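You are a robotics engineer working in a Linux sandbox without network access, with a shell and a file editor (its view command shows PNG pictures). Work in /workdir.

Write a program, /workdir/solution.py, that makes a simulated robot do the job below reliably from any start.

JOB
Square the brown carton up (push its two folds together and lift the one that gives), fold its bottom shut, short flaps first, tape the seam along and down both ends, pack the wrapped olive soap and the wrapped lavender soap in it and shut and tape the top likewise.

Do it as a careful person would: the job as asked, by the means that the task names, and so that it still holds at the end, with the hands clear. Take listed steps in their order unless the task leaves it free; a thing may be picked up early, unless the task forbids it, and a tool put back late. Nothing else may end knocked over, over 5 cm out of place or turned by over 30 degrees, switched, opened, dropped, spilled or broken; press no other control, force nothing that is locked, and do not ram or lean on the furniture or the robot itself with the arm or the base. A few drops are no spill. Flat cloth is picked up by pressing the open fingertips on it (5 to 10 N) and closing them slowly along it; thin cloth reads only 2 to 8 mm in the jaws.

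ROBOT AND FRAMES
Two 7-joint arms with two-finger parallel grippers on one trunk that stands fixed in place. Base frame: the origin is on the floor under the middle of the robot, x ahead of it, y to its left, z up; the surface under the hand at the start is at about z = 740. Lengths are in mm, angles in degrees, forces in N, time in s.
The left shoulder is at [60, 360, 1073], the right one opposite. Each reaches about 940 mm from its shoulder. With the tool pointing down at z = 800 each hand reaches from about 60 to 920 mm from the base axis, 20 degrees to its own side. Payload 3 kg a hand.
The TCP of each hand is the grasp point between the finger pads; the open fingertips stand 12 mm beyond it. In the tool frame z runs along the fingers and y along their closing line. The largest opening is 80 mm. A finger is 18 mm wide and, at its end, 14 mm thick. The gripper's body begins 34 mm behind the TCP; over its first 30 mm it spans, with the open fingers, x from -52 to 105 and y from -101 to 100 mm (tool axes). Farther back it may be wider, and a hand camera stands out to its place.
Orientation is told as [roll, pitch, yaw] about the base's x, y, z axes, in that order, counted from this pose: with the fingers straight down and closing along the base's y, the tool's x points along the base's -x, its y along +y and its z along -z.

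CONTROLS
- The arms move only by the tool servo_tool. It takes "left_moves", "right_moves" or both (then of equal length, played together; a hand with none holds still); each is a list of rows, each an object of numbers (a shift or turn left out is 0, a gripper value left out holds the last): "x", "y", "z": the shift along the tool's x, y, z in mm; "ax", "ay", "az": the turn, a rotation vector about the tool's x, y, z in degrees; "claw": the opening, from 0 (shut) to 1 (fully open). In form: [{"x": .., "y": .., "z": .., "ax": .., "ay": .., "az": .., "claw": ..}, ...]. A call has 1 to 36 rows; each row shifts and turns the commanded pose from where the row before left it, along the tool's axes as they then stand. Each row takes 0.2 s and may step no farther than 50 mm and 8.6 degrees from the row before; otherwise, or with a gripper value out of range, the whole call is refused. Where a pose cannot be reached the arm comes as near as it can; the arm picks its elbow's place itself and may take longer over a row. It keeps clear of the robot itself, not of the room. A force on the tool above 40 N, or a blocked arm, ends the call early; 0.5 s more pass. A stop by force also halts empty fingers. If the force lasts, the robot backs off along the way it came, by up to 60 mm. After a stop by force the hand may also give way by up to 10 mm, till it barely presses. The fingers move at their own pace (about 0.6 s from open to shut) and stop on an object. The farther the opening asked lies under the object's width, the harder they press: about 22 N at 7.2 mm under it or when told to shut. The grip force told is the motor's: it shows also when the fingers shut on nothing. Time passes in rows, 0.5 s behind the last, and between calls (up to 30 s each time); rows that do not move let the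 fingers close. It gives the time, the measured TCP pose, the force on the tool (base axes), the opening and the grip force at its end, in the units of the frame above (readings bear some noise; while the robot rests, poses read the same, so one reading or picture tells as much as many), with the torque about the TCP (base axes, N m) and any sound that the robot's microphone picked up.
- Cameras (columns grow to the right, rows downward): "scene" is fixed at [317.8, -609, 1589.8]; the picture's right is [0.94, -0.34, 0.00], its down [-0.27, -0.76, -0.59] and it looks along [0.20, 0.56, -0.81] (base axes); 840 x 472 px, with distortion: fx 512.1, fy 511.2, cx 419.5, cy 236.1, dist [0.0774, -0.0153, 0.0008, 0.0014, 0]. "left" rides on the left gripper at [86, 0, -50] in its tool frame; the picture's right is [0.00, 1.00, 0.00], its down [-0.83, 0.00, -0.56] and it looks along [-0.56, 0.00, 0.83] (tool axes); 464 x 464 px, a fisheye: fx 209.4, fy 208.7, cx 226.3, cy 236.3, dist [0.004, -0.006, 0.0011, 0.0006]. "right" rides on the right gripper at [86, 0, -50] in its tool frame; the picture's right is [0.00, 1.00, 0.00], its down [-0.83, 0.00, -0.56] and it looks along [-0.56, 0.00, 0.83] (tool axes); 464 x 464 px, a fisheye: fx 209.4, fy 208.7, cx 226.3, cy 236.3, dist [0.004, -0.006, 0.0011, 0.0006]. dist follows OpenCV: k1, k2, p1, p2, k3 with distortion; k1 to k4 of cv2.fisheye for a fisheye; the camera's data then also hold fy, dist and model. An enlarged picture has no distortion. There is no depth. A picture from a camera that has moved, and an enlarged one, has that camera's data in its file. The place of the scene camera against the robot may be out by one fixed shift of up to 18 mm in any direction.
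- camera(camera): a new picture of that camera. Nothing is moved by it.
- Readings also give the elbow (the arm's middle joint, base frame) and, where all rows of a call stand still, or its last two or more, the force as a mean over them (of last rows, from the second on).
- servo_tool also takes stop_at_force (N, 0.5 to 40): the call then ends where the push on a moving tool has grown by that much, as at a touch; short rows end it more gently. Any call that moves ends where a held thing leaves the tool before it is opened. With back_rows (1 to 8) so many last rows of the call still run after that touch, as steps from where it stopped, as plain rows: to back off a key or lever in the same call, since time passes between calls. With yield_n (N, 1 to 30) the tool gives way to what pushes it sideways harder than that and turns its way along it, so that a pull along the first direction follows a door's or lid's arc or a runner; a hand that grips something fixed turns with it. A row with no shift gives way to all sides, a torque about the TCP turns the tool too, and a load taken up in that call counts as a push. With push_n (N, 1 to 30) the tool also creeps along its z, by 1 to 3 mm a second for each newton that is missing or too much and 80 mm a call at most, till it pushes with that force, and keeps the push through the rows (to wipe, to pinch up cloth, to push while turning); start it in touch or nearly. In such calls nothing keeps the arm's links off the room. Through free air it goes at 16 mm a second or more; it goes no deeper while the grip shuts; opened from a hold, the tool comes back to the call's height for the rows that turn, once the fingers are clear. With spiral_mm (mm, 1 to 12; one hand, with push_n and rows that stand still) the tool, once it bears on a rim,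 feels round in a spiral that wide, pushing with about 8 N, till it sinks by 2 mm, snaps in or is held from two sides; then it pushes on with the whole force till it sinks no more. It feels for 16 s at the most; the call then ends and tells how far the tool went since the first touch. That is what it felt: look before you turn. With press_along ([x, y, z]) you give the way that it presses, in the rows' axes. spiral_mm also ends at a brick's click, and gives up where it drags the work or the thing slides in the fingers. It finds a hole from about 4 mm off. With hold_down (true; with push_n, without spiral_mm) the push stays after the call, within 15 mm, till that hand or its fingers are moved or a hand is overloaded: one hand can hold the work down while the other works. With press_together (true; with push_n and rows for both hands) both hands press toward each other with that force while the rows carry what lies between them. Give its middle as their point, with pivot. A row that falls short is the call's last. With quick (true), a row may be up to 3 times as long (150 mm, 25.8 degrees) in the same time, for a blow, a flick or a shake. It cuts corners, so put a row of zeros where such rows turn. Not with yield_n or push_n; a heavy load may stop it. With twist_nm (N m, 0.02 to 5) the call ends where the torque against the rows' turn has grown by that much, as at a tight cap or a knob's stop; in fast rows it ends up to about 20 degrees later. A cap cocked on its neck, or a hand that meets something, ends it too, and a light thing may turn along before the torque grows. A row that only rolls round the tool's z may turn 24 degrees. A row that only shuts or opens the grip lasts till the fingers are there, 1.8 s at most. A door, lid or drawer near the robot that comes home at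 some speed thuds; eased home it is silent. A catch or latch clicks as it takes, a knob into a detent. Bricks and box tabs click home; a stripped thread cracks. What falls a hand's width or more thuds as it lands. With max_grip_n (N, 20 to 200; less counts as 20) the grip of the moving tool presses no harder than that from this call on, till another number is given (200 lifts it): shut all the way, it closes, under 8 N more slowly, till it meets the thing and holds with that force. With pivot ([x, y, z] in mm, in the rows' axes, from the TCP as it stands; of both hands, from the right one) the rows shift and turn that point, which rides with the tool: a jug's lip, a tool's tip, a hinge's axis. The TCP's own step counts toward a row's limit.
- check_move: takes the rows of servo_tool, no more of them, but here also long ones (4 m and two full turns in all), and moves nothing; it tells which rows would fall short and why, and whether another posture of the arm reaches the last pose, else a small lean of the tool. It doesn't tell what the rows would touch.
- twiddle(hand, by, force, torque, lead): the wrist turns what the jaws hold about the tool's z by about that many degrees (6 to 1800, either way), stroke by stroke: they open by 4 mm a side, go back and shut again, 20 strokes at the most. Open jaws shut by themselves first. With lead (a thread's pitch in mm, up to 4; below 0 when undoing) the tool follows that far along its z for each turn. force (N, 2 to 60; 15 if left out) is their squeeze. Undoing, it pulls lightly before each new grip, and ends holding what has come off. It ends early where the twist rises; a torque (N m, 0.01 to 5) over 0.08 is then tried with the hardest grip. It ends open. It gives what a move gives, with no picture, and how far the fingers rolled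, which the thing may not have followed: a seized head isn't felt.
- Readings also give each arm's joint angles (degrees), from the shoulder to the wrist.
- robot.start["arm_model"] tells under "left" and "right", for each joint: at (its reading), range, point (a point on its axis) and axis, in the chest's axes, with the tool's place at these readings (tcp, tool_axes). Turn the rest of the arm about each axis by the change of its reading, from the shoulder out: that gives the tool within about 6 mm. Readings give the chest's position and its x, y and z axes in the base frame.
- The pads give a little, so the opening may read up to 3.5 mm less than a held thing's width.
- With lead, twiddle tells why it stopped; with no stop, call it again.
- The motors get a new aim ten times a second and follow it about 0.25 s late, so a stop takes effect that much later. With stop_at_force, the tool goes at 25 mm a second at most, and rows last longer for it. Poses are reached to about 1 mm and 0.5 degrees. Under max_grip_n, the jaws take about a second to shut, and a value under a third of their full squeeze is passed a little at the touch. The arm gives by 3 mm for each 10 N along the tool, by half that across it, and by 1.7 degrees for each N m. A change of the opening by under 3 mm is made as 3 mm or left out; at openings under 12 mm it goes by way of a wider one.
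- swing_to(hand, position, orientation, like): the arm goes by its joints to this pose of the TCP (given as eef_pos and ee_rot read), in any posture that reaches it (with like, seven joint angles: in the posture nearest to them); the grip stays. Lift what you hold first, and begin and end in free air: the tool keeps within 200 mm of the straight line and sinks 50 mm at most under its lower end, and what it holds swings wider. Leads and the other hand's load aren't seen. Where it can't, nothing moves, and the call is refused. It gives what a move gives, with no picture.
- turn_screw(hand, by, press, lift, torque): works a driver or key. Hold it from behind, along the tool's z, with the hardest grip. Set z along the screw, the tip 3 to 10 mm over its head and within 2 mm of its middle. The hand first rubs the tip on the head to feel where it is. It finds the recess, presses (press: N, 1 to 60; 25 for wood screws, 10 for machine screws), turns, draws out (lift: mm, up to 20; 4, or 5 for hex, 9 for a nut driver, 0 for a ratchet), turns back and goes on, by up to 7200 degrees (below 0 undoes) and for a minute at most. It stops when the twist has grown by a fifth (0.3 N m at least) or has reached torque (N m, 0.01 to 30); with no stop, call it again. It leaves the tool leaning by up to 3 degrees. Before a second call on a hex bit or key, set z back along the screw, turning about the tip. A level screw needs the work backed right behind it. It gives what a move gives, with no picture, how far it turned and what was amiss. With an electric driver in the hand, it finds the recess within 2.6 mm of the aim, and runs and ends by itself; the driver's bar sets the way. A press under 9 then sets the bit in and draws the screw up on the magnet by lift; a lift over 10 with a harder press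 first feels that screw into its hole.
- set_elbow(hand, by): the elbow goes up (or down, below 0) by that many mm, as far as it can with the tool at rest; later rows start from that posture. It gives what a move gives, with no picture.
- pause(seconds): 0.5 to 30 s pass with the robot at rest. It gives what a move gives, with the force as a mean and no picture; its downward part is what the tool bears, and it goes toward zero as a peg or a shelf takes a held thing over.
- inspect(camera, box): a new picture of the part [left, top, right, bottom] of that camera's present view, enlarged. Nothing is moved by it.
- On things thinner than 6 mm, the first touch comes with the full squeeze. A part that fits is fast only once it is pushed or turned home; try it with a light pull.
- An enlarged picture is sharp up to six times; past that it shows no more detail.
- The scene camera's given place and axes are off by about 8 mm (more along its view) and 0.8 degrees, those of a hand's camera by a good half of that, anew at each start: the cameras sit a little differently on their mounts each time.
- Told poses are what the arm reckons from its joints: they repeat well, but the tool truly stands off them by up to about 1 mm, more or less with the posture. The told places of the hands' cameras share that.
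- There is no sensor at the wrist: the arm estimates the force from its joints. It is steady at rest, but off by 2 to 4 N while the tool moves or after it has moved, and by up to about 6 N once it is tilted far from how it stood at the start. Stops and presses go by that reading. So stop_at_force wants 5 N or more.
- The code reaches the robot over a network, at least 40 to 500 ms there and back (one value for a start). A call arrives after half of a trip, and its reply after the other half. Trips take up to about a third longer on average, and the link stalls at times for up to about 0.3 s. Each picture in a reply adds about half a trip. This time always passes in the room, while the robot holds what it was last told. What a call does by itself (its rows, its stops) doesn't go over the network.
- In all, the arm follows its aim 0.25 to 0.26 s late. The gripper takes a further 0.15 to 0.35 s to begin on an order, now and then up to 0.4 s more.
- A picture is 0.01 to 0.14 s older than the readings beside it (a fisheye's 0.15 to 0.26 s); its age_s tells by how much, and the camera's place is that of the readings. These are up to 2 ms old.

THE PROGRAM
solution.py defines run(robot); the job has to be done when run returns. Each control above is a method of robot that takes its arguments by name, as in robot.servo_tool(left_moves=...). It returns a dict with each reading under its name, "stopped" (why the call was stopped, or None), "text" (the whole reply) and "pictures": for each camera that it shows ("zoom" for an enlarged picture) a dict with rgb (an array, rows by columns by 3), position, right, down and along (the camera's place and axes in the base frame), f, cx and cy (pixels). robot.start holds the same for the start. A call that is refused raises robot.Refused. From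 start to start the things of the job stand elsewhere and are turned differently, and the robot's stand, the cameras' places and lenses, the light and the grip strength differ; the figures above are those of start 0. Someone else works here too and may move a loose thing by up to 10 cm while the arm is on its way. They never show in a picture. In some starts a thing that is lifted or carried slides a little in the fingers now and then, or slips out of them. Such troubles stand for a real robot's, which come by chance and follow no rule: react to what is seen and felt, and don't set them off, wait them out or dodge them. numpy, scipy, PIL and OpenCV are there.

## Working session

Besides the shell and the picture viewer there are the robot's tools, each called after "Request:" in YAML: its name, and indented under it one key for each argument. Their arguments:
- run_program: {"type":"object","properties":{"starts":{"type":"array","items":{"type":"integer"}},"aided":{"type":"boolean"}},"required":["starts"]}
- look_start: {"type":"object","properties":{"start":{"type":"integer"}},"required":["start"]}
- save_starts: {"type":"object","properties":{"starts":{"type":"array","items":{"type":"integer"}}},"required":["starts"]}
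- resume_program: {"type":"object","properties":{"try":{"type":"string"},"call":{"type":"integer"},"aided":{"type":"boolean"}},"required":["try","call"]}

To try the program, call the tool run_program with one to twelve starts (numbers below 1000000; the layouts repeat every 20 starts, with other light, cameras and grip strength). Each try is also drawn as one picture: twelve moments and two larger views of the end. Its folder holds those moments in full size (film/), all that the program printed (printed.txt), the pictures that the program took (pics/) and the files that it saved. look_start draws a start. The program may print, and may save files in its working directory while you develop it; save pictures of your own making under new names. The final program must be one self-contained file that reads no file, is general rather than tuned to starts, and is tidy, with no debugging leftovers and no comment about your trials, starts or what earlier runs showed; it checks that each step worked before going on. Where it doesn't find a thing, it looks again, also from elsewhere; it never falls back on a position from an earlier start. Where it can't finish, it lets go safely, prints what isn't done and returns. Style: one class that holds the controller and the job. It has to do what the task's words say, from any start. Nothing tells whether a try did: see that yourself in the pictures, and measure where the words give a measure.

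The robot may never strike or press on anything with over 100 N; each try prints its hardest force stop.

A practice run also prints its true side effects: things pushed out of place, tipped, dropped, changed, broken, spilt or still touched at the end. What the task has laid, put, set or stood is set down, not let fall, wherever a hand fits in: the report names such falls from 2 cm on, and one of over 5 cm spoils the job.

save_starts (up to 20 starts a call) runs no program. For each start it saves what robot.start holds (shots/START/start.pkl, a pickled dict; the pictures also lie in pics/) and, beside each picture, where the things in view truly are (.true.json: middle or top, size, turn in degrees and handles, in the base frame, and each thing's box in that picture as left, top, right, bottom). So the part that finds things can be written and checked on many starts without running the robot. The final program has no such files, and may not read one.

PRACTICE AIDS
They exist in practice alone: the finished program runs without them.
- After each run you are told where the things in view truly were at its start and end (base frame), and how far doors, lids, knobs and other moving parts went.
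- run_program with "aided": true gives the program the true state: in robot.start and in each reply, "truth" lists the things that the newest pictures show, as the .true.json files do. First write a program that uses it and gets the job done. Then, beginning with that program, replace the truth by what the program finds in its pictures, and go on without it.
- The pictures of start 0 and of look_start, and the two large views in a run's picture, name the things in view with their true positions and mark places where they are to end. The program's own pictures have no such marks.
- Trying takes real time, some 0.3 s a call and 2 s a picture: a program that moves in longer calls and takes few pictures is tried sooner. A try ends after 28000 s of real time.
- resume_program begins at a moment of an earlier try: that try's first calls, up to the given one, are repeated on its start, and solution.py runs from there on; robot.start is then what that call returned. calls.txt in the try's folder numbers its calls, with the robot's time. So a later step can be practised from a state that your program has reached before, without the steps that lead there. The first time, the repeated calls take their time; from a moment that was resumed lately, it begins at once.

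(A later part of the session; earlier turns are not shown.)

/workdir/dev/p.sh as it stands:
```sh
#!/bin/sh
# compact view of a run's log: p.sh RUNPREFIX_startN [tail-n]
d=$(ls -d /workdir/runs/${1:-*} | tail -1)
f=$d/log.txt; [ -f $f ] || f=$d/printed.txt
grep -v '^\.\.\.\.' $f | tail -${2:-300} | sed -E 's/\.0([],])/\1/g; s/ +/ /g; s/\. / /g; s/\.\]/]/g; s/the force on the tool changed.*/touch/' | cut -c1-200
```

Request:
run_program:
  starts: [0,4,6,7,13,19]
  aided: true

```text
start 0: the program ran to its end; ended at 360 s after 174 calls; force stops 0; side effects: none; picture: runs/048_start0/film.png
truly, at the start (base frame, mm): brown carton middle [425.0, -111.0, 742.0], turned -85.0 degrees; wrapped olive soap middle [424.0, 80.0, 760.0], turned 91.0 degrees; brown carton inside top [381.0, -115.0, 818.0], turned -85.0 degrees; wrapped lavender soap middle [569.0, 51.0, 760.0], turned -17.0 degrees; brown carton back top flap middle [528.0, -252.0, 751.0], turned to 0.0 degrees (shut 90.0, open 0.0); brown carton right top flap middle [527.0, -287.0, 744.0], turned to -0.0 degrees (shut 90.0, open 0.0); brown carton back wall middle [439.0, -260.0, 751.0], turned to 178.0 degrees (shut 90.0, open 0.0); brown carton right wall middle [442.0, -295.0, 744.0], turned to 2.0 degrees (shut 90.0, open 0.0); brown carton front top flap middle [514.0, -102.0, 742.0], turned to 0.0 degrees (shut 90.0, open 0.0); brown carton left top flap middle [507.0, -68.0, 748.0], turned to 0.0 degrees (shut 90.0, open 0.0); brown carton back bottom flap middle [351.0, -268.0, 751.0], turned to 0.0 degrees (shut 90.0, open 0.0); brown carton left wall middle [422.0, -76.0, 748.0], turned to 2.0 degrees (shut 90.0, open 0.0); brown carton right bottom flap middle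 [358.0, -303.0, 744.0], turned to -0.0 degrees (shut 90.0, open 0.0); brown carton front bottom flap middle [337.0, -119.0, 742.0], turned to 0.0 degrees (shut 90.0, open 0.0); brown carton left bottom flap middle [338.0, -83.0, 748.0], turned to 0.0 degrees (shut 90.0, open 0.0); leaflet middle [916.0, -199.0, 873.0], turned -92.0 degrees
truly, at the end (base frame, mm): brown carton middle [541.0, 4.0, 866.0], turned 3.0 degrees; wrapped olive soap middle [424.0, 419.0, 760.0], turned -180.0 degrees; wrapped lavender soap middle [426.0, 319.0, 760.0], turned 1.0 degrees; brown carton left bottom flap middle [467.0, 75.0, 913.0], turned to 89.8 degrees (shut 90.0, open 0.0); brown carton front bottom flap middle [539.0, 33.0, 941.0], turned to 51.3 degrees (shut 90.0, open 0.0); brown carton back bottom flap middle [541.0, 127.0, 941.0], turned to 51.7 degrees (shut 90.0, open 0.0); brown carton left wall middle [428.0, 75.0, 866.0], turned to 87.4 degrees (shut 90.0, open 0.0); brown carton right bottom flap middle [614.0, 86.0, 913.0], turned to 90.5 degrees (shut 90.0, open 0.0); brown carton back wall middle [539.0, 157.0, 866.0], turned to 92.6 degrees (shut 90.0, open 0.0); red tape gun middle [544.0, -585.0, 769.0], turned 9.0 degrees; brown carton left top flap middle [428.0, 75.0, 782.0], turned to 0.0 degrees (shut 90.0, open 0.0); brown carton right wall middle [652.0, 86.0, 866.0], turned to 87.4 degrees (shut 90.0, open 0.0); brown carton front top flap middle [541.0, 4.0, 778.0], turned to 0.4 degrees (shut 90.0, open 0.0); brown carton back top flap middle [540.0, 156.0, 778.0], turned to 1.5 degrees (shut 90.0, open 0.0); brown carton right top flap middle [652.0, 86.0, 782.0], turned to 0.0 degrees (shut 90.0, open 0.0)
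truly, parts that move: brown carton back top flap turns from 90 (shut) to 0 (open) degrees: 0 at the start, -0.1 to 2.6 on the way, 1.5 at the end; brown carton right top flap turns from 90 (shut) to 0 (open) degrees: -0 at the start, -0 to -0 on the way, 0 at the end; brown carton back wall turns from 90 (shut) to 0 (open) degrees: 178 at the start, 45.1 to 178 on the way, 92.6 at the end; brown carton right wall turns from 90 (shut) to 0 (open) degrees: 2 at the start, 2 to 134.9 on the way, 87.4 at the end; brown carton front top flap turns from 90 (shut) to 0 (open) degrees: 0 at the start, -0.1 to 0.9 on the way, 0.4 at the end; brown carton left top flap turns from 90 (shut) to 0 (open) degrees: 0 at the start, 0 to 0 on the way, 0 at the end; brown carton back bottom flap turns from 90 (shut) to 0 (open) degrees: 0 at the start, -81.3 to 90 on the way, 51.7 at the end; brown carton left wall turns from 90 (shut) to 0 (open) degrees: 2 at the start, 2 to 134.9 on the way, 87.4 at the end
FAILED the tape does not take hold

start 4: the program ran to its end; ended at 390 s after 189 calls; force stops 0; side effects: none; picture: runs/048_start4/film.png
truly, at the start (base frame, mm): brown carton middle [674.0, -240.0, 742.0], turned -96.0 degrees; wrapped olive soap middle [557.0, 168.0, 760.0], turned -151.0 degrees; brown carton inside top [630.0, -235.0, 818.0], turned -96.0 degrees; wrapped lavender soap middle [591.0, 14.0, 760.0], turned 161.0 degrees; brown carton back bottom flap middle [570.0, -380.0, 751.0], turned to 0.0 degrees (shut 90.0, open 0.0); brown carton right bottom flap middle [570.0, -415.0, 744.0], turned to -0.0 degrees (shut 90.0, open 0.0); brown carton front bottom flap middle [586.0, -231.0, 742.0], turned to 0.0 degrees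 (shut 90.0, open 0.0); brown carton back wall middle [658.0, -389.0, 751.0], turned to 178.0 degrees (shut 90.0, open 0.0); brown carton left bottom flap middle [594.0, -196.0, 748.0], turned to 0.0 degrees (shut 90.0, open 0.0); brown carton right wall middle [654.0, -424.0, 744.0], turned to 2.0 degrees (shut 90.0, open 0.0); brown carton left wall middle [678.0, -205.0, 748.0], turned to 2.0 degrees (shut 90.0, open 0.0); brown carton back top flap middle [747.0, -399.0, 751.0], turned to 0.0 degrees (shut 90.0, open 0.0); brown carton right top flap middle [739.0, -433.0, 744.0], turned to -0.0 degrees (shut 90.0, open 0.0); brown carton front top flap middle [763.0, -250.0, 742.0], turned to 0.0 degrees (shut 90.0, open 0.0); brown carton left top flap middle [763.0, -215.0, 748.0], turned to 0.0 degrees (shut 90.0, open 0.0); red tape gun middle [639.0, -636.0, 769.0], turned 10.0 degrees
truly, at the end (base frame, mm): brown carton middle [547.0, 18.0, 866.0], turned 2.0 degrees; wrapped olive soap middle [455.0, 301.0, 760.0], turned 90.0 degrees; wrapped lavender soap middle [755.0, 221.0, 760.0], turned 90.0 degrees; brown carton left bottom flap middle [474.0, 90.0, 913.0], turned to 90.4 degrees (shut 90.0, open 0.0); brown carton front bottom flap middle [546.0, 48.0, 940.0], turned to 52.7 degrees (shut 90.0, open 0.0); brown carton back bottom flap middle [549.0, 141.0, 940.0], turned to 52.8 degrees (shut 90.0, open 0.0); brown carton left wall middle [436.0, 90.0, 866.0], turned to 87.4 degrees (shut 90.0, open 0.0); brown carton right bottom flap middle [621.0, 99.0, 912.0], turned to 92.5 degrees (shut 90.0, open 0.0); brown carton back wall middle [547.0, 171.0, 866.0], turned to 92.6 degrees (shut 90.0, open 0.0); red tape gun middle [644.0, -638.0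, 769.0], turned 9.0 degrees; brown carton left top flap middle [436.0, 90.0, 782.0], turned to 0.0 degrees (shut 90.0, open 0.0); brown carton right wall middle [659.0, 99.0, 866.0], turned to 87.4 degrees (shut 90.0, open 0.0); brown carton front top flap middle [547.0, 18.0, 778.0], turned to 0.6 degrees (shut 90.0, open 0.0); brown carton back top flap middle [547.0, 171.0, 778.0], turned to 1.2 degrees (shut 90.0, open 0.0); brown carton right top flap middle [659.0, 99.0, 782.0], turned to -0.0 degrees (shut 90.0, open 0.0)
truly, parts that move: brown carton back bottom flap turns from 90 (shut) to 0 (open) degrees: 0 at the start, -81.5 to 90.4 on the way, 52.8 at the end; brown carton right bottom flap turns from 90 (shut) to 0 (open) degrees: -0 at the start, -0 to 169.6 on the way, 92.5 at the end; brown carton front bottom flap turns from 90 (shut) to 0 (open) degrees: 0 at the start, -82.1 to 90.3 on the way, 52.7 at the end; brown carton back wall turns from 90 (shut) to 0 (open) degrees: 178 at the start, 45.1 to 178 on the way, 92.6 at the end; brown carton left bottom flap turns from 90 (shut) to 0 (open) degrees: 0 at the start, 0 to 168.1 on the way, 90.4 at the end; brown carton right wall turns from 90 (shut) to 0 (open) degrees: 2 at the start, 2 to 134.9 on the way, 87.4 at the end; brown carton left wall turns from 90 (shut) to 0 (open) degrees: 2 at the start, 2 to 134.9 on the way, 87.4 at the end; brown carton back top flap turns from 90 (shut) to 0 (open) degrees: 0 at the start, -0.1 to 1.2 on the way, 1.2 at the end
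FAILED the tape does not take hold

start 6: the program ran to its end; ended at 278 s after 171 calls; force stops 0; side effects: none; picture: runs/048_start6/film.png
truly, at the start (base frame, mm): brown carton middle [649.0, -23.0, 742.0], turned -90.0 degrees; wrapped olive soap middle [513.0, 224.0, 760.0], turned -121.0 degrees; brown carton inside top [604.0, -23.0, 818.0], turned -90.0 degrees; wrapped lavender soap middle [751.0, 186.0, 760.0], turned 110.0 degrees; brown carton back wall middle [649.0, -173.0, 751.0], turned to 178.0 degrees (shut 90.0, open 0.0); brown carton back top flap middle [738.0, -173.0, 751.0], turned to 0.0 degrees (shut 90.0, open 0.0); brown carton right wall middle [649.0, -209.0, 744.0], turned to 2.0 degrees (shut 90.0, open 0.0); brown carton right top flap middle [734.0, -208.0, 744.0], turned to -0.0 degrees (shut 90.0, open 0.0); brown carton back bottom flap middle [560.0, -173.0, 751.0], turned to 0.0 degrees (shut 90.0, open 0.0); brown carton right bottom flap middle [564.0, -209.0, 744.0], turned to -0.0 degrees (shut 90.0, open 0.0); brown carton front top flap middle [738.0, -23.0, 742.0], turned to 0.0 degrees (shut 90.0, open 0.0); brown carton left wall middle [649.0, 12.0, 748.0], turned to 2.0 degrees (shut 90.0, open 0.0); brown carton left top flap middle [734.0, 12.0, 748.0], turned to 0.0 degrees (shut 90.0, open 0.0); brown carton front bottom flap middle [560.0, -24.0, 742.0], turned to 0.0 degrees (shut 90.0, open 0.0); brown carton left bottom flap middle [564.0, 12.0, 748.0], turned to 0.0 degrees (shut 90.0, open 0.0); red tape gun middle [689.0, -486.0, 769.0], turned 10.0 degrees
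truly, at the end (base frame, mm): brown carton middle [549.0, 3.0, 866.0], turned 3.0 degrees; wrapped olive soap middle [513.0, 409.0, 760.0], turned 0.0 degrees; wrapped lavender soap middle [719.0, 348.0, 760.0], turned 134.0 degrees; brown carton left bottom flap middle [475.0, 74.0, 914.0], turned to 89.5 degrees (shut 90.0, open 0.0); brown carton front bottom flap middle [547.0, 33.0, 941.0], turned to 51.7 degrees (shut 90.0, open 0.0); brown carton back bottom flap middle [549.0, 126.0, 941.0], turned to 52.2 degrees (shut 90.0, open 0.0); brown carton left wall middle [436.0, 74.0, 866.0], turned to 87.4 degrees (shut 90.0, open 0.0); brown carton right bottom flap middle [622.0, 85.0, 914.0], turned to 89.6 degrees (shut 90.0, open 0.0); brown carton back wall middle [547.0, 156.0, 866.0], turned to 92.6 degrees (shut 90.0, open 0.0); brown carton left top flap middle [436.0, 74.0, 782.0], turned to 0.0 degrees (shut 90.0, open 0.0); brown carton right wall middle [660.0, 86.0, 866.0], turned to 87.4 degrees (shut 90.0, open 0.0); brown carton front top flap middle [549.0, 3.0, 778.0], turned to 0.2 degrees (shut 90.0, open 0.0); brown carton back top flap middle [547.0, 156.0, 778.0], turned to 1.3 degrees (shut 90.0, open 0.0); brown carton right top flap middle [660.0, 86.0, 782.0], turned to -0.0 degrees (shut 90.0, open 0.0); red tape gun middle [802.0, -301.0, 769.0], turned -137.0 degrees; leaflet middle [1037.0, -146.0, 873.0], turned -74.0 degrees
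truly, parts that move: brown carton back wall turns from 90 (shut) to 0 (open) degrees: 178 at the start, 45.3 to 178 on the way, 92.6 at the end; brown carton back top flap turns from 90 (shut) to 0 (open) degrees: 0 at the start, 0 to 1.3 on the way, 1.3 at the end; brown carton right wall turns from 90 (shut) to 0 (open) degrees: 2 at the start, 2 to 134.7 on the way, 87.4 at the end; brown carton right top flap turns from 90 (shut) to 0 (open) degrees: -0 at the start, -0 to -0 on the way, -0 at the end; brown carton back bottom flap turns from 90 (shut) to 0 (open) degrees: 0 at the start, -81.9 to 90.3 on the way, 52.2 at the end; brown carton right bottom flap turns from 90 (shut) to 0 (open) degrees: -0 at the start, -0 to 169.3 on the way, 89.6 at the end; brown carton front top flap turns from 90 (shut) to 0 (open) degrees: 0 at the start, 0 to 0.9 on the way, 0.2 at the end; brown carton left wall turns from 90 (shut) to 0 (open) degrees: 2 at the start, 2 to 134.7 on the way, 87.4 at the end
FAILED the right hand does not get through

start 7: the program ran to its end; ended at 324 s after 185 calls; force stops 0; side effects: none; picture: runs/048_start7/film.png
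truly, at the start (base frame, mm): brown carton middle [588.0, -140.0, 742.0], turned -61.0 degrees; wrapped olive soap middle [394.0, 98.0, 760.0], turned -108.0 degrees; brown carton inside top [549.0, -162.0, 818.0], turned -61.0 degrees; wrapped lavender soap middle [564.0, 72.0, 760.0], turned -34.0 degrees; brown carton front bottom flap middle [510.0, -183.0, 742.0], turned to 0.0 degrees (shut 90.0, open 0.0); brown carton back bottom flap middle [583.0, -314.0, 751.0], turned to 0.0 degrees (shut 90.0, open 0.0); brown carton left bottom flap middle [496.0, -151.0, 748.0], turned to 0.0 degrees (shut 90.0, open 0.0); brown carton right bottom flap middle [604.0, -343.0, 744.0], turned to -0.0 degrees (shut 90.0, open 0.0); brown carton back wall middle [661.0, -271.0, 751.0], turned to 178.0 degrees (shut 90.0, open 0.0); brown carton left wall middle [571.0, -109.0, 748.0], turned to 2.0 degrees (shut 90.0, open 0.0); brown carton right wall middle [678.0, -302.0, 744.0], turned to 2.0 degrees (shut 90.0, open 0.0); brown carton left top flap middle [645.0, -68.0, 748.0], turned to 0.0 degrees (shut 90.0, open 0.0); brown carton front top flap middle [665.0, -97.0, 742.0], turned to 0.0 degrees (shut 90.0, open 0.0); brown carton back top flap middle [738.0, -228.0, 751.0], turned to 0.0 degrees (shut 90.0, open 0.0); brown carton right top flap middle [752.0, -260.0, 744.0], turned to -0.0 degrees (shut 90.0, open 0.0); red tape gun middle [539.0, -586.0, 769.0], turned 10.0 degrees
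truly, at the end (base frame, mm): brown carton middle [543.0, 33.0, 866.0], turned 3.0 degrees; wrapped olive soap middle [412.0, 420.0, 760.0], turned 0.0 degrees; wrapped lavender soap middle [424.0, 320.0, 760.0], turned 0.0 degrees; brown carton left bottom flap middle [468.0, 104.0, 914.0], turned to 89.6 degrees (shut 90.0, open 0.0); brown carton front bottom flap middle [541.0, 63.0, 940.0], turned to 52.4 degrees (shut 90.0, open 0.0); brown carton back bottom flap middle [542.0, 156.0, 941.0], turned to 52.0 degrees (shut 90.0, open 0.0); brown carton left wall middle [430.0, 103.0, 866.0], turned to 87.4 degrees (shut 90.0, open 0.0); brown carton right bottom flap middle [615.0, 115.0, 913.0], turned to 89.6 degrees (shut 90.0, open 0.0); brown carton back wall middle [540.0, 187.0, 866.0], turned to 92.6 degrees (shut 90.0, open 0.0); red tape gun middle [543.0, -589.0, 769.0], turned 9.0 degrees; brown carton left top flap middle [430.0, 103.0, 782.0], turned to 0.2 degrees (shut 90.0, open 0.0); brown carton right wall middle [653.0, 116.0, 866.0], turned to 87.4 degrees (shut 90.0, open 0.0); brown carton front top flap middle [542.0, 34.0, 778.0], turned to 1.1 degrees (shut 90.0, open 0.0); brown carton back top flap middle [540.0, 186.0, 778.0], turned to 1.4 degrees (shut 90.0, open 0.0); brown carton right top flap middle [653.0, 116.0, 782.0], turned to 0.0 degrees (shut 90.0, open 0.0)
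truly, parts that move: brown carton front bottom flap turns from 90 (shut) to 0 (open) degrees: 0 at the start, -82 to 89 on the way, 52.4 at the end; brown carton back bottom flap turns from 90 (shut) to 0 (open) degrees: 0 at the start, -81.7 to 90.3 on the way, 52 at the end; brown carton left bottom flap turns from 90 (shut) to 0 (open) degrees: 0 at the start, 0 to 167.2 on the way, 89.6 at the end; brown carton right bottom flap turns from 90 (shut) to 0 (open) degrees: -0 at the start, -0 to 169 on the way, 89.6 at the end; brown carton back wall turns from 90 (shut) to 0 (open) degrees: 178 at the start, 45.1 to 178 on the way, 92.6 at the end; brown carton left wall turns from 90 (shut) to 0 (open) degrees: 2 at the start, 2 to 134.9 on the way, 87.4 at the end; brown carton right wall turns from 90 (shut) to 0 (open) degrees: 2 at the start, 2 to 134.9 on the way, 87.4 at the end; brown carton left top flap turns from 90 (shut) to 0 (open) degrees: 0 at the start, 0 to 0.2 on the way, 0.2 at the end
FAILED the tape does not take hold

start 13: the program ran to its end; ended at 288 s after 163 calls; force stops 0; side effects: none; picture: runs/048_start13/film.png
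truly, at the start (base frame, mm): brown carton middle [653.0, -86.0, 742.0], turned -80.0 degrees; wrapped olive soap middle [493.0, 187.0, 760.0], turned -162.0 degrees; brown carton inside top [609.0, -93.0, 818.0], turned -80.0 degrees; wrapped lavender soap middle [734.0, 190.0, 760.0], turned 34.0 degrees; brown carton back bottom flap middle [591.0, -249.0, 751.0], turned to 0.0 degrees (shut 90.0, open 0.0); brown carton front bottom flap middle [565.0, -101.0, 742.0], turned to 0.0 degrees (shut 90.0, open 0.0); brown carton left bottom flap middle [563.0, -66.0, 748.0], turned to 0.0 degrees (shut 90.0, open 0.0); brown carton back wall middle [679.0, -233.0, 751.0], turned to 178.0 degrees (shut 90.0, open 0.0); brown carton left wall middle [647.0, -51.0, 748.0], turned to 2.0 degrees (shut 90.0, open 0.0); brown carton right bottom flap middle [601.0, -283.0, 744.0], turned to -0.0 degrees (shut 90.0, open 0.0); brown carton right wall middle [685.0, -268.0, 744.0], turned to 2.0 degrees (shut 90.0, open 0.0); brown carton back top flap middle [766.0, -218.0, 751.0], turned to 0.0 degrees (shut 90.0, open 0.0); brown carton front top flap middle [740.0, -70.0, 742.0], turned to 0.0 degrees (shut 90.0, open 0.0); brown carton left top flap middle [730.0, -36.0, 748.0], turned to 0.0 degrees (shut 90.0, open 0.0); brown carton right top flap middle [768.0, -253.0, 744.0], turned to -0.0 degrees (shut 90.0, open 0.0); red tape gun middle [639.0, -486.0, 769.0], turned 10.0 degrees
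truly, at the end (base frame, mm): brown carton middle [536.0, 17.0, 866.0], turned 1.0 degrees; wrapped olive soap middle [498.0, 419.0, 760.0], turned 180.0 degrees; wrapped lavender soap middle [711.0, 399.0, 760.0], turned 140.0 degrees; brown carton left bottom flap middle [464.0, 92.0, 914.0], turned to 89.6 degrees (shut 90.0, open 0.0); brown carton front bottom flap middle [535.0, 48.0, 941.0], turned to 52.0 degrees (shut 90.0, open 0.0); brown carton back bottom flap middle [540.0, 141.0, 940.0], turned to 52.5 degrees (shut 90.0, open 0.0); brown carton right bottom flap middle [611.0, 97.0, 914.0], turned to 89.6 degrees (shut 90.0, open 0.0); brown carton back wall middle [540.0, 171.0, 866.0], turned to 92.6 degrees (shut 90.0, open 0.0); brown carton right wall middle [650.0, 96.0, 866.0], turned to 87.4 degrees (shut 90.0, open 0.0); brown carton front top flap middle [536.0, 18.0, 778.0], turned to 1.2 degrees (shut 90.0, open 0.0); brown carton back top flap middle [540.0, 171.0, 778.0], turned to 0.9 degrees (shut 90.0, open 0.0); brown carton right top flap middle [650.0, 96.0, 782.0], turned to -0.0 degrees (shut 90.0, open 0.0)
truly, parts that move: brown carton back bottom flap turns from 90 (shut) to 0 (open) degrees: 0 at the start, -81 to 90.3 on the way, 52.5 at the end; brown carton front bottom flap turns from 90 (shut) to 0 (open) degrees: 0 at the start, -82.3 to 90.3 on the way, 52 at the end; brown carton left bottom flap turns from 90 (shut) to 0 (open) degrees: 0 at the start, 0 to 167.8 on the way, 89.6 at the end; brown carton back wall turns from 90 (shut) to 0 (open) degrees: 178 at the start, 45.2 to 178 on the way, 92.6 at the end; brown carton left wall turns from 90 (shut) to 0 (open) degrees: 2 at the start, 2 to 134.8 on the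 way, 87.4 at the end; brown carton right bottom flap turns from 90 (shut) to 0 (open) degrees: -0 at the start, -0 to 169.1 on the way, 89.6 at the end; brown carton right wall turns from 90 (shut) to 0 (open) degrees: 2 at the start, 2 to 134.8 on the way, 87.4 at the end; brown carton back top flap turns from 90 (shut) to 0 (open) degrees: 0 at the start, -0.2 to 1.3 on the way, 0.9 at the end
FAILED the right hand does not get through

start 19: the program ran to its end; ended at 364 s after 196 calls; force stops 1, the hardest at 40 N; side effects: none; picture: runs/048_start19/film.png
truly, at the start (base frame, mm): brown carton middle [343.0, -6.0, 742.0], turned -92.0 degrees; wrapped olive soap middle [578.0, 201.0, 760.0], turned 100.0 degrees; brown carton inside top [298.0, -4.0, 818.0], turned -92.0 degrees; wrapped lavender soap middle [444.0, 174.0, 760.0], turned -167.0 degrees; brown carton back top flap middle [425.0, -159.0, 751.0], turned to 0.0 degrees (shut 90.0, open 0.0); brown carton front top flap middle [432.0, -9.0, 742.0], turned to 0.0 degrees (shut 90.0, open 0.0); brown carton left top flap middle [429.0, 26.0, 748.0], turned to 0.0 degrees (shut 90.0, open 0.0); brown carton back wall middle [337.0, -155.0, 751.0], turned to 178.0 degrees (shut 90.0, open 0.0); leaflet middle [829.0, -21.0, 873.0], turned -75.0 degrees; brown carton left wall middle [344.0, 30.0, 748.0], turned to 2.0 degrees (shut 90.0, open 0.0); brown carton back bottom flap middle [248.0, -152.0, 751.0], turned to 0.0 degrees (shut 90.0, open 0.0); red tape gun middle [489.0, -486.0, 769.0], turned 10.0 degrees; brown carton front bottom flap middle [254.0, -2.0, 742.0], turned to 0.0 degrees (shut 90.0, open 0.0); brown carton left bottom flap middle [260.0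, 33.0, 748.0], turned to 0.0 degrees (shut 90.0, open 0.0)
truly, at the end (base frame, mm): brown carton middle [467.0, 78.0, 866.0], turned 3.0 degrees; wrapped olive soap middle [531.0, 499.0, 760.0], turned 180.0 degrees; wrapped lavender soap middle [621.0, 400.0, 760.0], turned -180.0 degrees; brown carton left bottom flap middle [393.0, 150.0, 913.0], turned to 90.0 degrees (shut 90.0, open 0.0); brown carton front bottom flap middle [465.0, 108.0, 940.0], turned to 52.7 degrees (shut 90.0, open 0.0); brown carton back bottom flap middle [467.0, 201.0, 940.0], turned to 53.3 degrees (shut 90.0, open 0.0); brown carton left wall middle [355.0, 150.0, 866.0], turned to 87.4 degrees (shut 90.0, open 0.0); brown carton right bottom flap middle [540.0, 160.0, 913.0], turned to 90.7 degrees (shut 90.0, open 0.0); brown carton back wall middle [466.0, 232.0, 866.0], turned to 92.6 degrees (shut 90.0, open 0.0); red tape gun middle [494.0, -486.0, 769.0], turned 9.0 degrees; brown carton left top flap middle [355.0, 150.0, 782.0], turned to 0.0 degrees (shut 90.0, open 0.0); brown carton right wall middle [578.0, 161.0, 866.0], turned to 87.4 degrees (shut 90.0, open 0.0); brown carton front top flap middle [467.0, 79.0, 778.0], turned to 0.8 degrees (shut 90.0, open 0.0); brown carton back top flap middle [466.0, 231.0, 778.0], turned to 0.9 degrees (shut 90.0, open 0.0); brown carton right top flap middle [578.0, 160.0, 782.0], turned to -0.0 degrees (shut 90.0, open 0.0)
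truly, parts that move: brown carton back top flap turns from 90 (shut) to 0 (open) degrees: 0 at the start, -0.4 to 3.9 on the way, 0.9 at the end; brown carton front top flap turns from 90 (shut) to 0 (open) degrees: 0 at the start, -1.8 to 1.2 on the way, 0.8 at the end; brown carton left top flap turns from 90 (shut) to 0 (open) degrees: 0 at the start, 0 to 0 on the way, 0 at the end; brown carton back wall turns from 90 (shut) to 0 (open) degrees: 178 at the start, 45.1 to 178 on the way, 92.6 at the end; brown carton left wall turns from 90 (shut) to 0 (open) degrees: 2 at the start, 2 to 134.9 on the way, 87.4 at the end; brown carton back bottom flap turns from 90 (shut) to 0 (open) degrees: 0 at the start, -82.7 to 90.3 on the way, 53.3 at the end; brown carton front bottom flap turns from 90 (shut) to 0 (open) degrees: 0 at the start, -82.4 to 90.3 on the way, 52.7 at the end; brown carton left bottom flap turns from 90 (shut) to 0 (open) degrees: 0 at the start, 0 to 168.7 on the way, 90 at the end
FAILED the tape does not take hold
```

```bash
cd /workdir; for s in 0 4 6 7 13 19; do echo "--- $s"; sh dev/p.sh 048_start$s | sed -n '/== 9 /,$p' | cut -c1-170; sh dev/p.sh 048_start$s | sed '/== 9 /,$d' | grep -E 'REFUSED|>>|STOP' | cut -c1-170; done
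```

```text
--- 0
== 9 fold_long_flaps call 142
[146|298s] held C [541, 3, 866] y3.0 t90 Wnan b:90,90,87,87 t:0,0,1,2 FL [ 0 -1 11] FR [-1 -0 -0]
gun [ 539.8 -584.4 10.2] [ 539 -586 10]
grip 22.1
q l [455 75 933] q[ 32 1 4 142 -6 33 44] r [ 733 87 1171] q[11 40 16 73 89 68 66]
[157] start true [162.8 0.3 78 ] in-hand [ 2 0.6 -0.3] turn 0.2 pitch -0.1 FR [-1 -0 -9] FL [ 1 -0 9] w 22.1 
[161] far wall 12 true [126 -3 -52.3] in-hand [-0.2 8.4 0.8] turn 2.7 pitch 0.4 FR [ 3 -1 -10] FL [-1 0 9] w 22.6 
[163] far wall 17 true [127.2 -2.9 -52.7] in-hand [-1 14.9 0.8] turn 4.8 pitch 0.3 FR [ 2 0 -9] FL [-1 1 9] w 23.3 
[165] far wall 22 true [127.6 -2.7 -53.7] in-hand [-2.3 20.1 0.6] turn 6.4 pitch 0.3 FR [ 3 0 -7] FL [-1 0 9] w 23.8 
[167] far wall 27 true [126 -3.2 -53.4] in-hand [-2.2 24 0.2] turn 7.7 pitch 0.1 FR [ 4 1 -9] FL [-1 0 9] w 24.2 
 STOP 172 stopped in row 6 (right hand): touch
FAILED the tape does not take hold ['_t', 'tape', '_r', 'roll_tape', 'need']
q l [ 455 75 1029] q[ 32 -10 4 137 -3 48 42] r [ 509 -606 1001] q[-18 -1 -10 131 0 51 -38]
 STOP 40 stopped in row 4 (left hand): touch
 STOP 80 stopped in row 11 (right hand): touch
--- 4
== 9 fold_long_flaps call 157
[161|328s] held C [548, 17, 866] y2.0 t90 Wnan b:90,92,88,88 t:0,-0,1,1 FL [-0 0 11] FR [-0 0 0]
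gun [ 641.3 -635.2 10.2] [ 639 -636 10]
grip 29.4
q l [462 90 932] q[ 28 0 7 143 -6 33 42] r [ 738 102 1168] q[ 9 42 21 70 86 64 67]
[172] start true [160.5 2.1 73.1] in-hand [-0 1.4 1 ] turn 0.4 pitch -0.4 FR [-0 -1 -4] FL [-1 -0 10] w 21.8 
[176] far wall 12 true [126.3 -1.7 -53.4] in-hand [0.1 6.1 1.1] turn 2.1 pitch -0.1 FR [ 5 -1 -3] FL [-3 1 10] w 22.2 
[178] far wall 17 true [126.7 -1.7 -54.3] in-hand [-1.1 10.6 1.1] turn 3.4 pitch 0.4 FR [ 5 0 -5] FL [-3 1 10] w 22.6 
[180] far wall 22 true [127.1 -1.6 -55.4] in-hand [-2.2 15.8 1.2] turn 5.1 pitch 0.4 FR [ 5 -0 -4] FL [-3 1 10] w 23.4 
[182] far wall 27 true [126.5 -2.2 -56.1] in-hand [-3.1 19.9 1 ] turn 6.4 pitch -0.3 FR [ 5 -2 -3] FL [-3 1 9] w 23.8 
FAILED the tape does not take hold ['_t', 'tape', '_r', 'roll_tape', 'need']
q l [ 462 91 1029] q[ 27 -10 7 138 -2 48 39] r [ 614 -660 997] q[-24 18 -6 106 2 56 -39]
 STOP 24 stopped in row 4 (left hand): touch
 STOP 38 stopped in row 12 (left hand): the held thing left the tool; the commanded FL [-1 -4 -2] FR [0 0 0]
 STOP 54 stopped in row 4 (left hand): touch
 STOP 95 stopped in row 11 (right hand): touch
--- 6
== 9 fold_long_flaps call 143
[147|240s] held C [549, 2, 866] y3.0 t90 W87 b:90,90,88,88 t:0,-0,1,0 FL [-1 -0 12] FR [-0 0 0]
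gun [ 691.2 -486.3 10.2] [ 689 -486 10]
grip 19.6
q l [463 72 933] q[ 36 2 0 140 -5 34 44] r [ 738 87 1168] q[ 8 41 21 72 85 66 67]
[158] start true [159.8 0.8 74.9] in-hand [1.5 1 0 ] turn 0.3 pitch 0.8 FR [ 0 -1 -9] FL [-1 -1 10] w 22.0 
[162] far wall 12 true [126.7 -3.1 -52.3] in-hand [-0.8 9.7 -0.5] turn 2.9 pitch 0.1 FR [ 5 -1 -8] FL [-2 -1 10] w 22.8 
[164] far wall 17 true [127.5 -2.8 -53.6] in-hand [-1.7 15.7 -0.3] turn 4.9 pitch -0.1 FR [ 5 -1 -10] FL [-2 -1 10] w 23.2 
[166] far wall 22 true [128.5 -1.9 -53.7] in-hand [-2 21 0.1] turn 6.7 pitch 0.6 FR [ 5 -0 -11] FL [-3 -1 10] w 23.9 
[168] far wall 27 true [125.4 -2.6 -54.1] in-hand [-1.8 22.7 0.1] turn 7.3 pitch 0.5 FR [ 5 0 -10] FL [-3 -1 11] w 24.3 
 >> 171 heard: thud
 STOP 171 stopped in row 6 (right hand): the held thing left the tool; the commanded FL [-1 -1 1] FR [ 1 2 -2]
FAILED the right hand does not get through ['_t', 'tape', 'return_gun', 'go', 'need']
q l [ 462 73 1029] q[ 35 -8 1 136 -4 49 42] r [ 699 -260 1096] q[-13 36 7 76 55 105 42]
 STOP 22 stopped in row 10 (left hand): the held thing left the tool; the commanded FL [ 1 -2 1] FR [ 1 -2 -0]
 STOP 81 stopped in row 12 (right hand): touch
--- 7
== 9 fold_long_flaps call 153
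[157|272s] held C [543, 32, 866] y3.0 t90 W87 b:90,90,87,88 t:0,0,1,1 FL [-0 -2 10] FR [0 2 0]
gun [ 541.4 -584.5 10.4] [ 539 -586 10]
grip 29.9
q l [457 103 933] q[ 28 -2 5 145 -5 33 41] r [ 731 120 1166] q[12 43 19 69 86 64 68]
[168] start true [157.6 2.5 74 ] in-hand [2.4 0.1 1.1] turn 0.1 pitch -0.1 FR [-1 1 -1] FL [ 0 -2 7] w 22.0 
[172] far wall 12 true [126.9 -0.4 -51.3] in-hand [0.9 8.5 1 ] turn 2.6 pitch -0.2 FR [ 4 1 -2] FL [-3 -3 8] w 22.6 
[174] far wall 17 true [125.2 -0.1 -51.2] in-hand [ 0.3 11.6 1.2] turn 3.7 pitch -0.2 FR [ 5 2 -2] FL [-3 -2 7] w 22.9 
[176] far wall 22 true [127.1 0 -52.4] in-hand [-1.2 18.1 1.3] turn 5.7 pitch -0.3 FR [ 5 1 -2] FL [-3 -2 7] w 23.5 
[178] far wall 27 true [125.6 0.2 -53.1] in-hand [-1.6 21.4 1.7] turn 6.9 pitch 0.2 FR [ 5 1 -2] FL [-3 -2 7] w 23.8 
FAILED the tape does not take hold ['_t', 'tape', '_r', 'roll_tape', 'need']
q l [ 456 104 1029] q[ 28 -12 6 140 -3 48 38] r [ 511 -611 998] q[-24 0 -6 130 0 50 -38]
 STOP 21 stopped in row 4 (left hand): the held thing left the tool; the commanded p FL [ 1 -0 -1] FR [0 1 2]
 STOP 34 stopped in row 4 (left hand): touch
 STOP 50 stopped in row 4 (left hand): touch
 STOP 91 stopped in row 12 (right hand): touch
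--- 13
== 9 fold_long_flaps call 142
[146|249s] held C [538, 18, 866] y2.0 t90 W87 b:90,90,88,88 t:0,-0,0,1 FL [ 1 -0 12] FR [ 1 1 -1]
gun [ 641.4 -485.8 10.3] [ 639 -486 10]
grip 22.1
 >> 156 heard: thud
 STOP 156 stopped in row 22 (right hand): the held thing left the tool; the commanded FL [-0 1 8] FR [ 2 1 -1]
FAILED the right hand does not get through ['_t', 'tape', '_r', 'roll_tape', 'go', 'need']
q l [ 454 93 1032] q[ 32 -12 3 139 -3 48 38] r [ 610 -509 998] q[ -9 8 -6 119 1 52 -25]
 STOP 80 stopped in row 12 (right hand): touch
--- 19
== 9 fold_long_flaps call 164
[168|308s] held C [468, 77, 866] y3.0 t90 Wnan b:90,91,88,89 t:0,nan,1,1 FL [ 1 1 11] FR [-2 0 1]
gun [ 490.4 -486.3 10.6] [ 489 -486 10]
grip 38.4
q l [382 150 932] q[ 32 -16 2 161 -4 31 40] r [ 661 163 1169] q[16 33 20 83 94 59 60]
[179] start true [165.3 0.6 75.5] in-hand [ 1.6 2 -0.1] turn 0.5 pitch 0.3 FR [-4 -0 -2] FL [1 1 8] w 21.8 
[183] far wall 12 true [127.2 -2.9 -52.4] in-hand [ 0.1 7 -0.4] turn 2.1 pitch -0.4 FR [ 4 1 -5] FL [-3 1 9] w 22.1 
[185] far wall 17 true [126.1 -2.9 -53.2] in-hand [-0.6 9.6 -0.2] turn 3.0 pitch -0.4 FR [ 4 -0 -6] FL [-4 0 9] w 22.4 
[187] far wall 22 true [125.6 -2.5 -54.1] in-hand [-1.3 13.2 -0.1] turn 4.3 pitch 0.0 FR [ 2 -1 -6] FL [-4 1 9] w 23.1 
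[189] far wall 27 true [125.4 -3.4 -54.7] in-hand [-2.4 17.5 -0.6] turn 5.5 pitch -0.6 FR [ 3 3 -6] FL [-3 1 9] w 23.4 
FAILED the tape does not take hold ['_t', 'tape', '_r', 'roll_tape', 'need']
q l [ 382 150 1029] q[ 33 -28 1 155 -3 50 39] r [ 460 -508 1000] q[-17 -16 -3 147 -1 48 -28]
 STOP 35 stopped in row 5 (left hand): touch
 STOP 74 stopped in row 2 (right hand): the force on the tool passed its limit at 40 N (the readings are from after the stop); the commanded pose is now the measured one 
 STOP 102 stopped in row 12 (right hand): touch
```

```bash
cd /workdir; grep -n findall solution.py; tail -8 runs/048_start13/q.txt; echo; tail -5 runs/048_start6/q.txt; python3 - <<'E'
import cv2, numpy as np
a = [cv2.imread(f'runs/048_start{s}/film.png')[570:1000] for s in (6, 13)]
cv2.imwrite('tmp/a.jpg', np.vstack(a))
E
```

```text
252:                self.heard += re.findall(r'\b(?:rip|snap)\b', line)
156 servo 270.0 l [453, 93, 935] [32, -1, 2, 144, -5, 33, 40] 59 r [735, 52, 1168] [7, 36, 17, 79, 89, 68, 64] 0
157 servo 272.4 l [453, 93, 935] [32, -1, 2, 144, -5, 33, 40] 59 r [765, -198, 1228] [-12, 33, 11, 76, 83, 92, 72] 0
158 servo 273.8 l [454, 93, 1032] [32, -12, 3, 139, -3, 48, 38] 58 r [766, -198, 1228] [-12, 32, 11, 76, 83, 92, 72] 0
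159 servo 278.0 l [454, 93, 1032] [32, -12, 3, 139, -3, 48, 38] 58 r [611, -510, 1048] [-11, 5, -4, 115, 1, 60, -25] 0
160 servo 280.7 l [453, 93, 1032] [32, -12, 3, 139, -3, 48, 38] 58 r [613, -510, 794] [-10, 31, -5, 122, 5, 28, -28] 0
161 servo 282.5 l [453, 93, 1032] [32, -12, 3, 139, -3, 48, 38] 58 r [611, -509, 768] [-11, 34, -4, 121, 6, 25, -28] 0
162 servo 284.7 l [453, 93, 1032] [32, -12, 3, 139, -3, 48, 38] 58 r [611, -508, 768] [-11, 34, -4, 121, 6, 25, -28] 60
163 servo 287.7 l [454, 93, 1032] [32, -12, 3, 139, -3, 48, 38] 58 r [610, -509, 998] [-9, 8, -6, 119, 1, 52, -25] 60

165 servo 270.0 l [463, 72, 933] [36, 2, 0, 140, -5, 34, 44] 57 r [686, 83, 1043] [6, 40, 22, 89, 91, 66, 49] 24
167 servo 272.2 l [463, 72, 932] [36, 2, 0, 140, -5, 34, 44] 57 r [681, 82, 1042] [6, 40, 22, 90, 92, 66, 48] 24
169 servo 275.4 l [463, 72, 932] [36, 2, 0, 140, -5, 34, 44] 57 r [712, -166, 1116] [-11, 30, 12, 94, 82, 90, 57] 22
170 servo 276.8 l [462, 73, 1029] [35, -8, 1, 136, -4, 49, 42] 58 r [713, -166, 1116] [-11, 30, 12, 94, 82, 90, 57] 22
171 servo 278.5 l [462, 73, 1029] [35, -8, 1, 136, -4, 49, 42] 58 r [699, -260, 1096] [-13, 36, 7, 76, 55, 105, 42] 0
```

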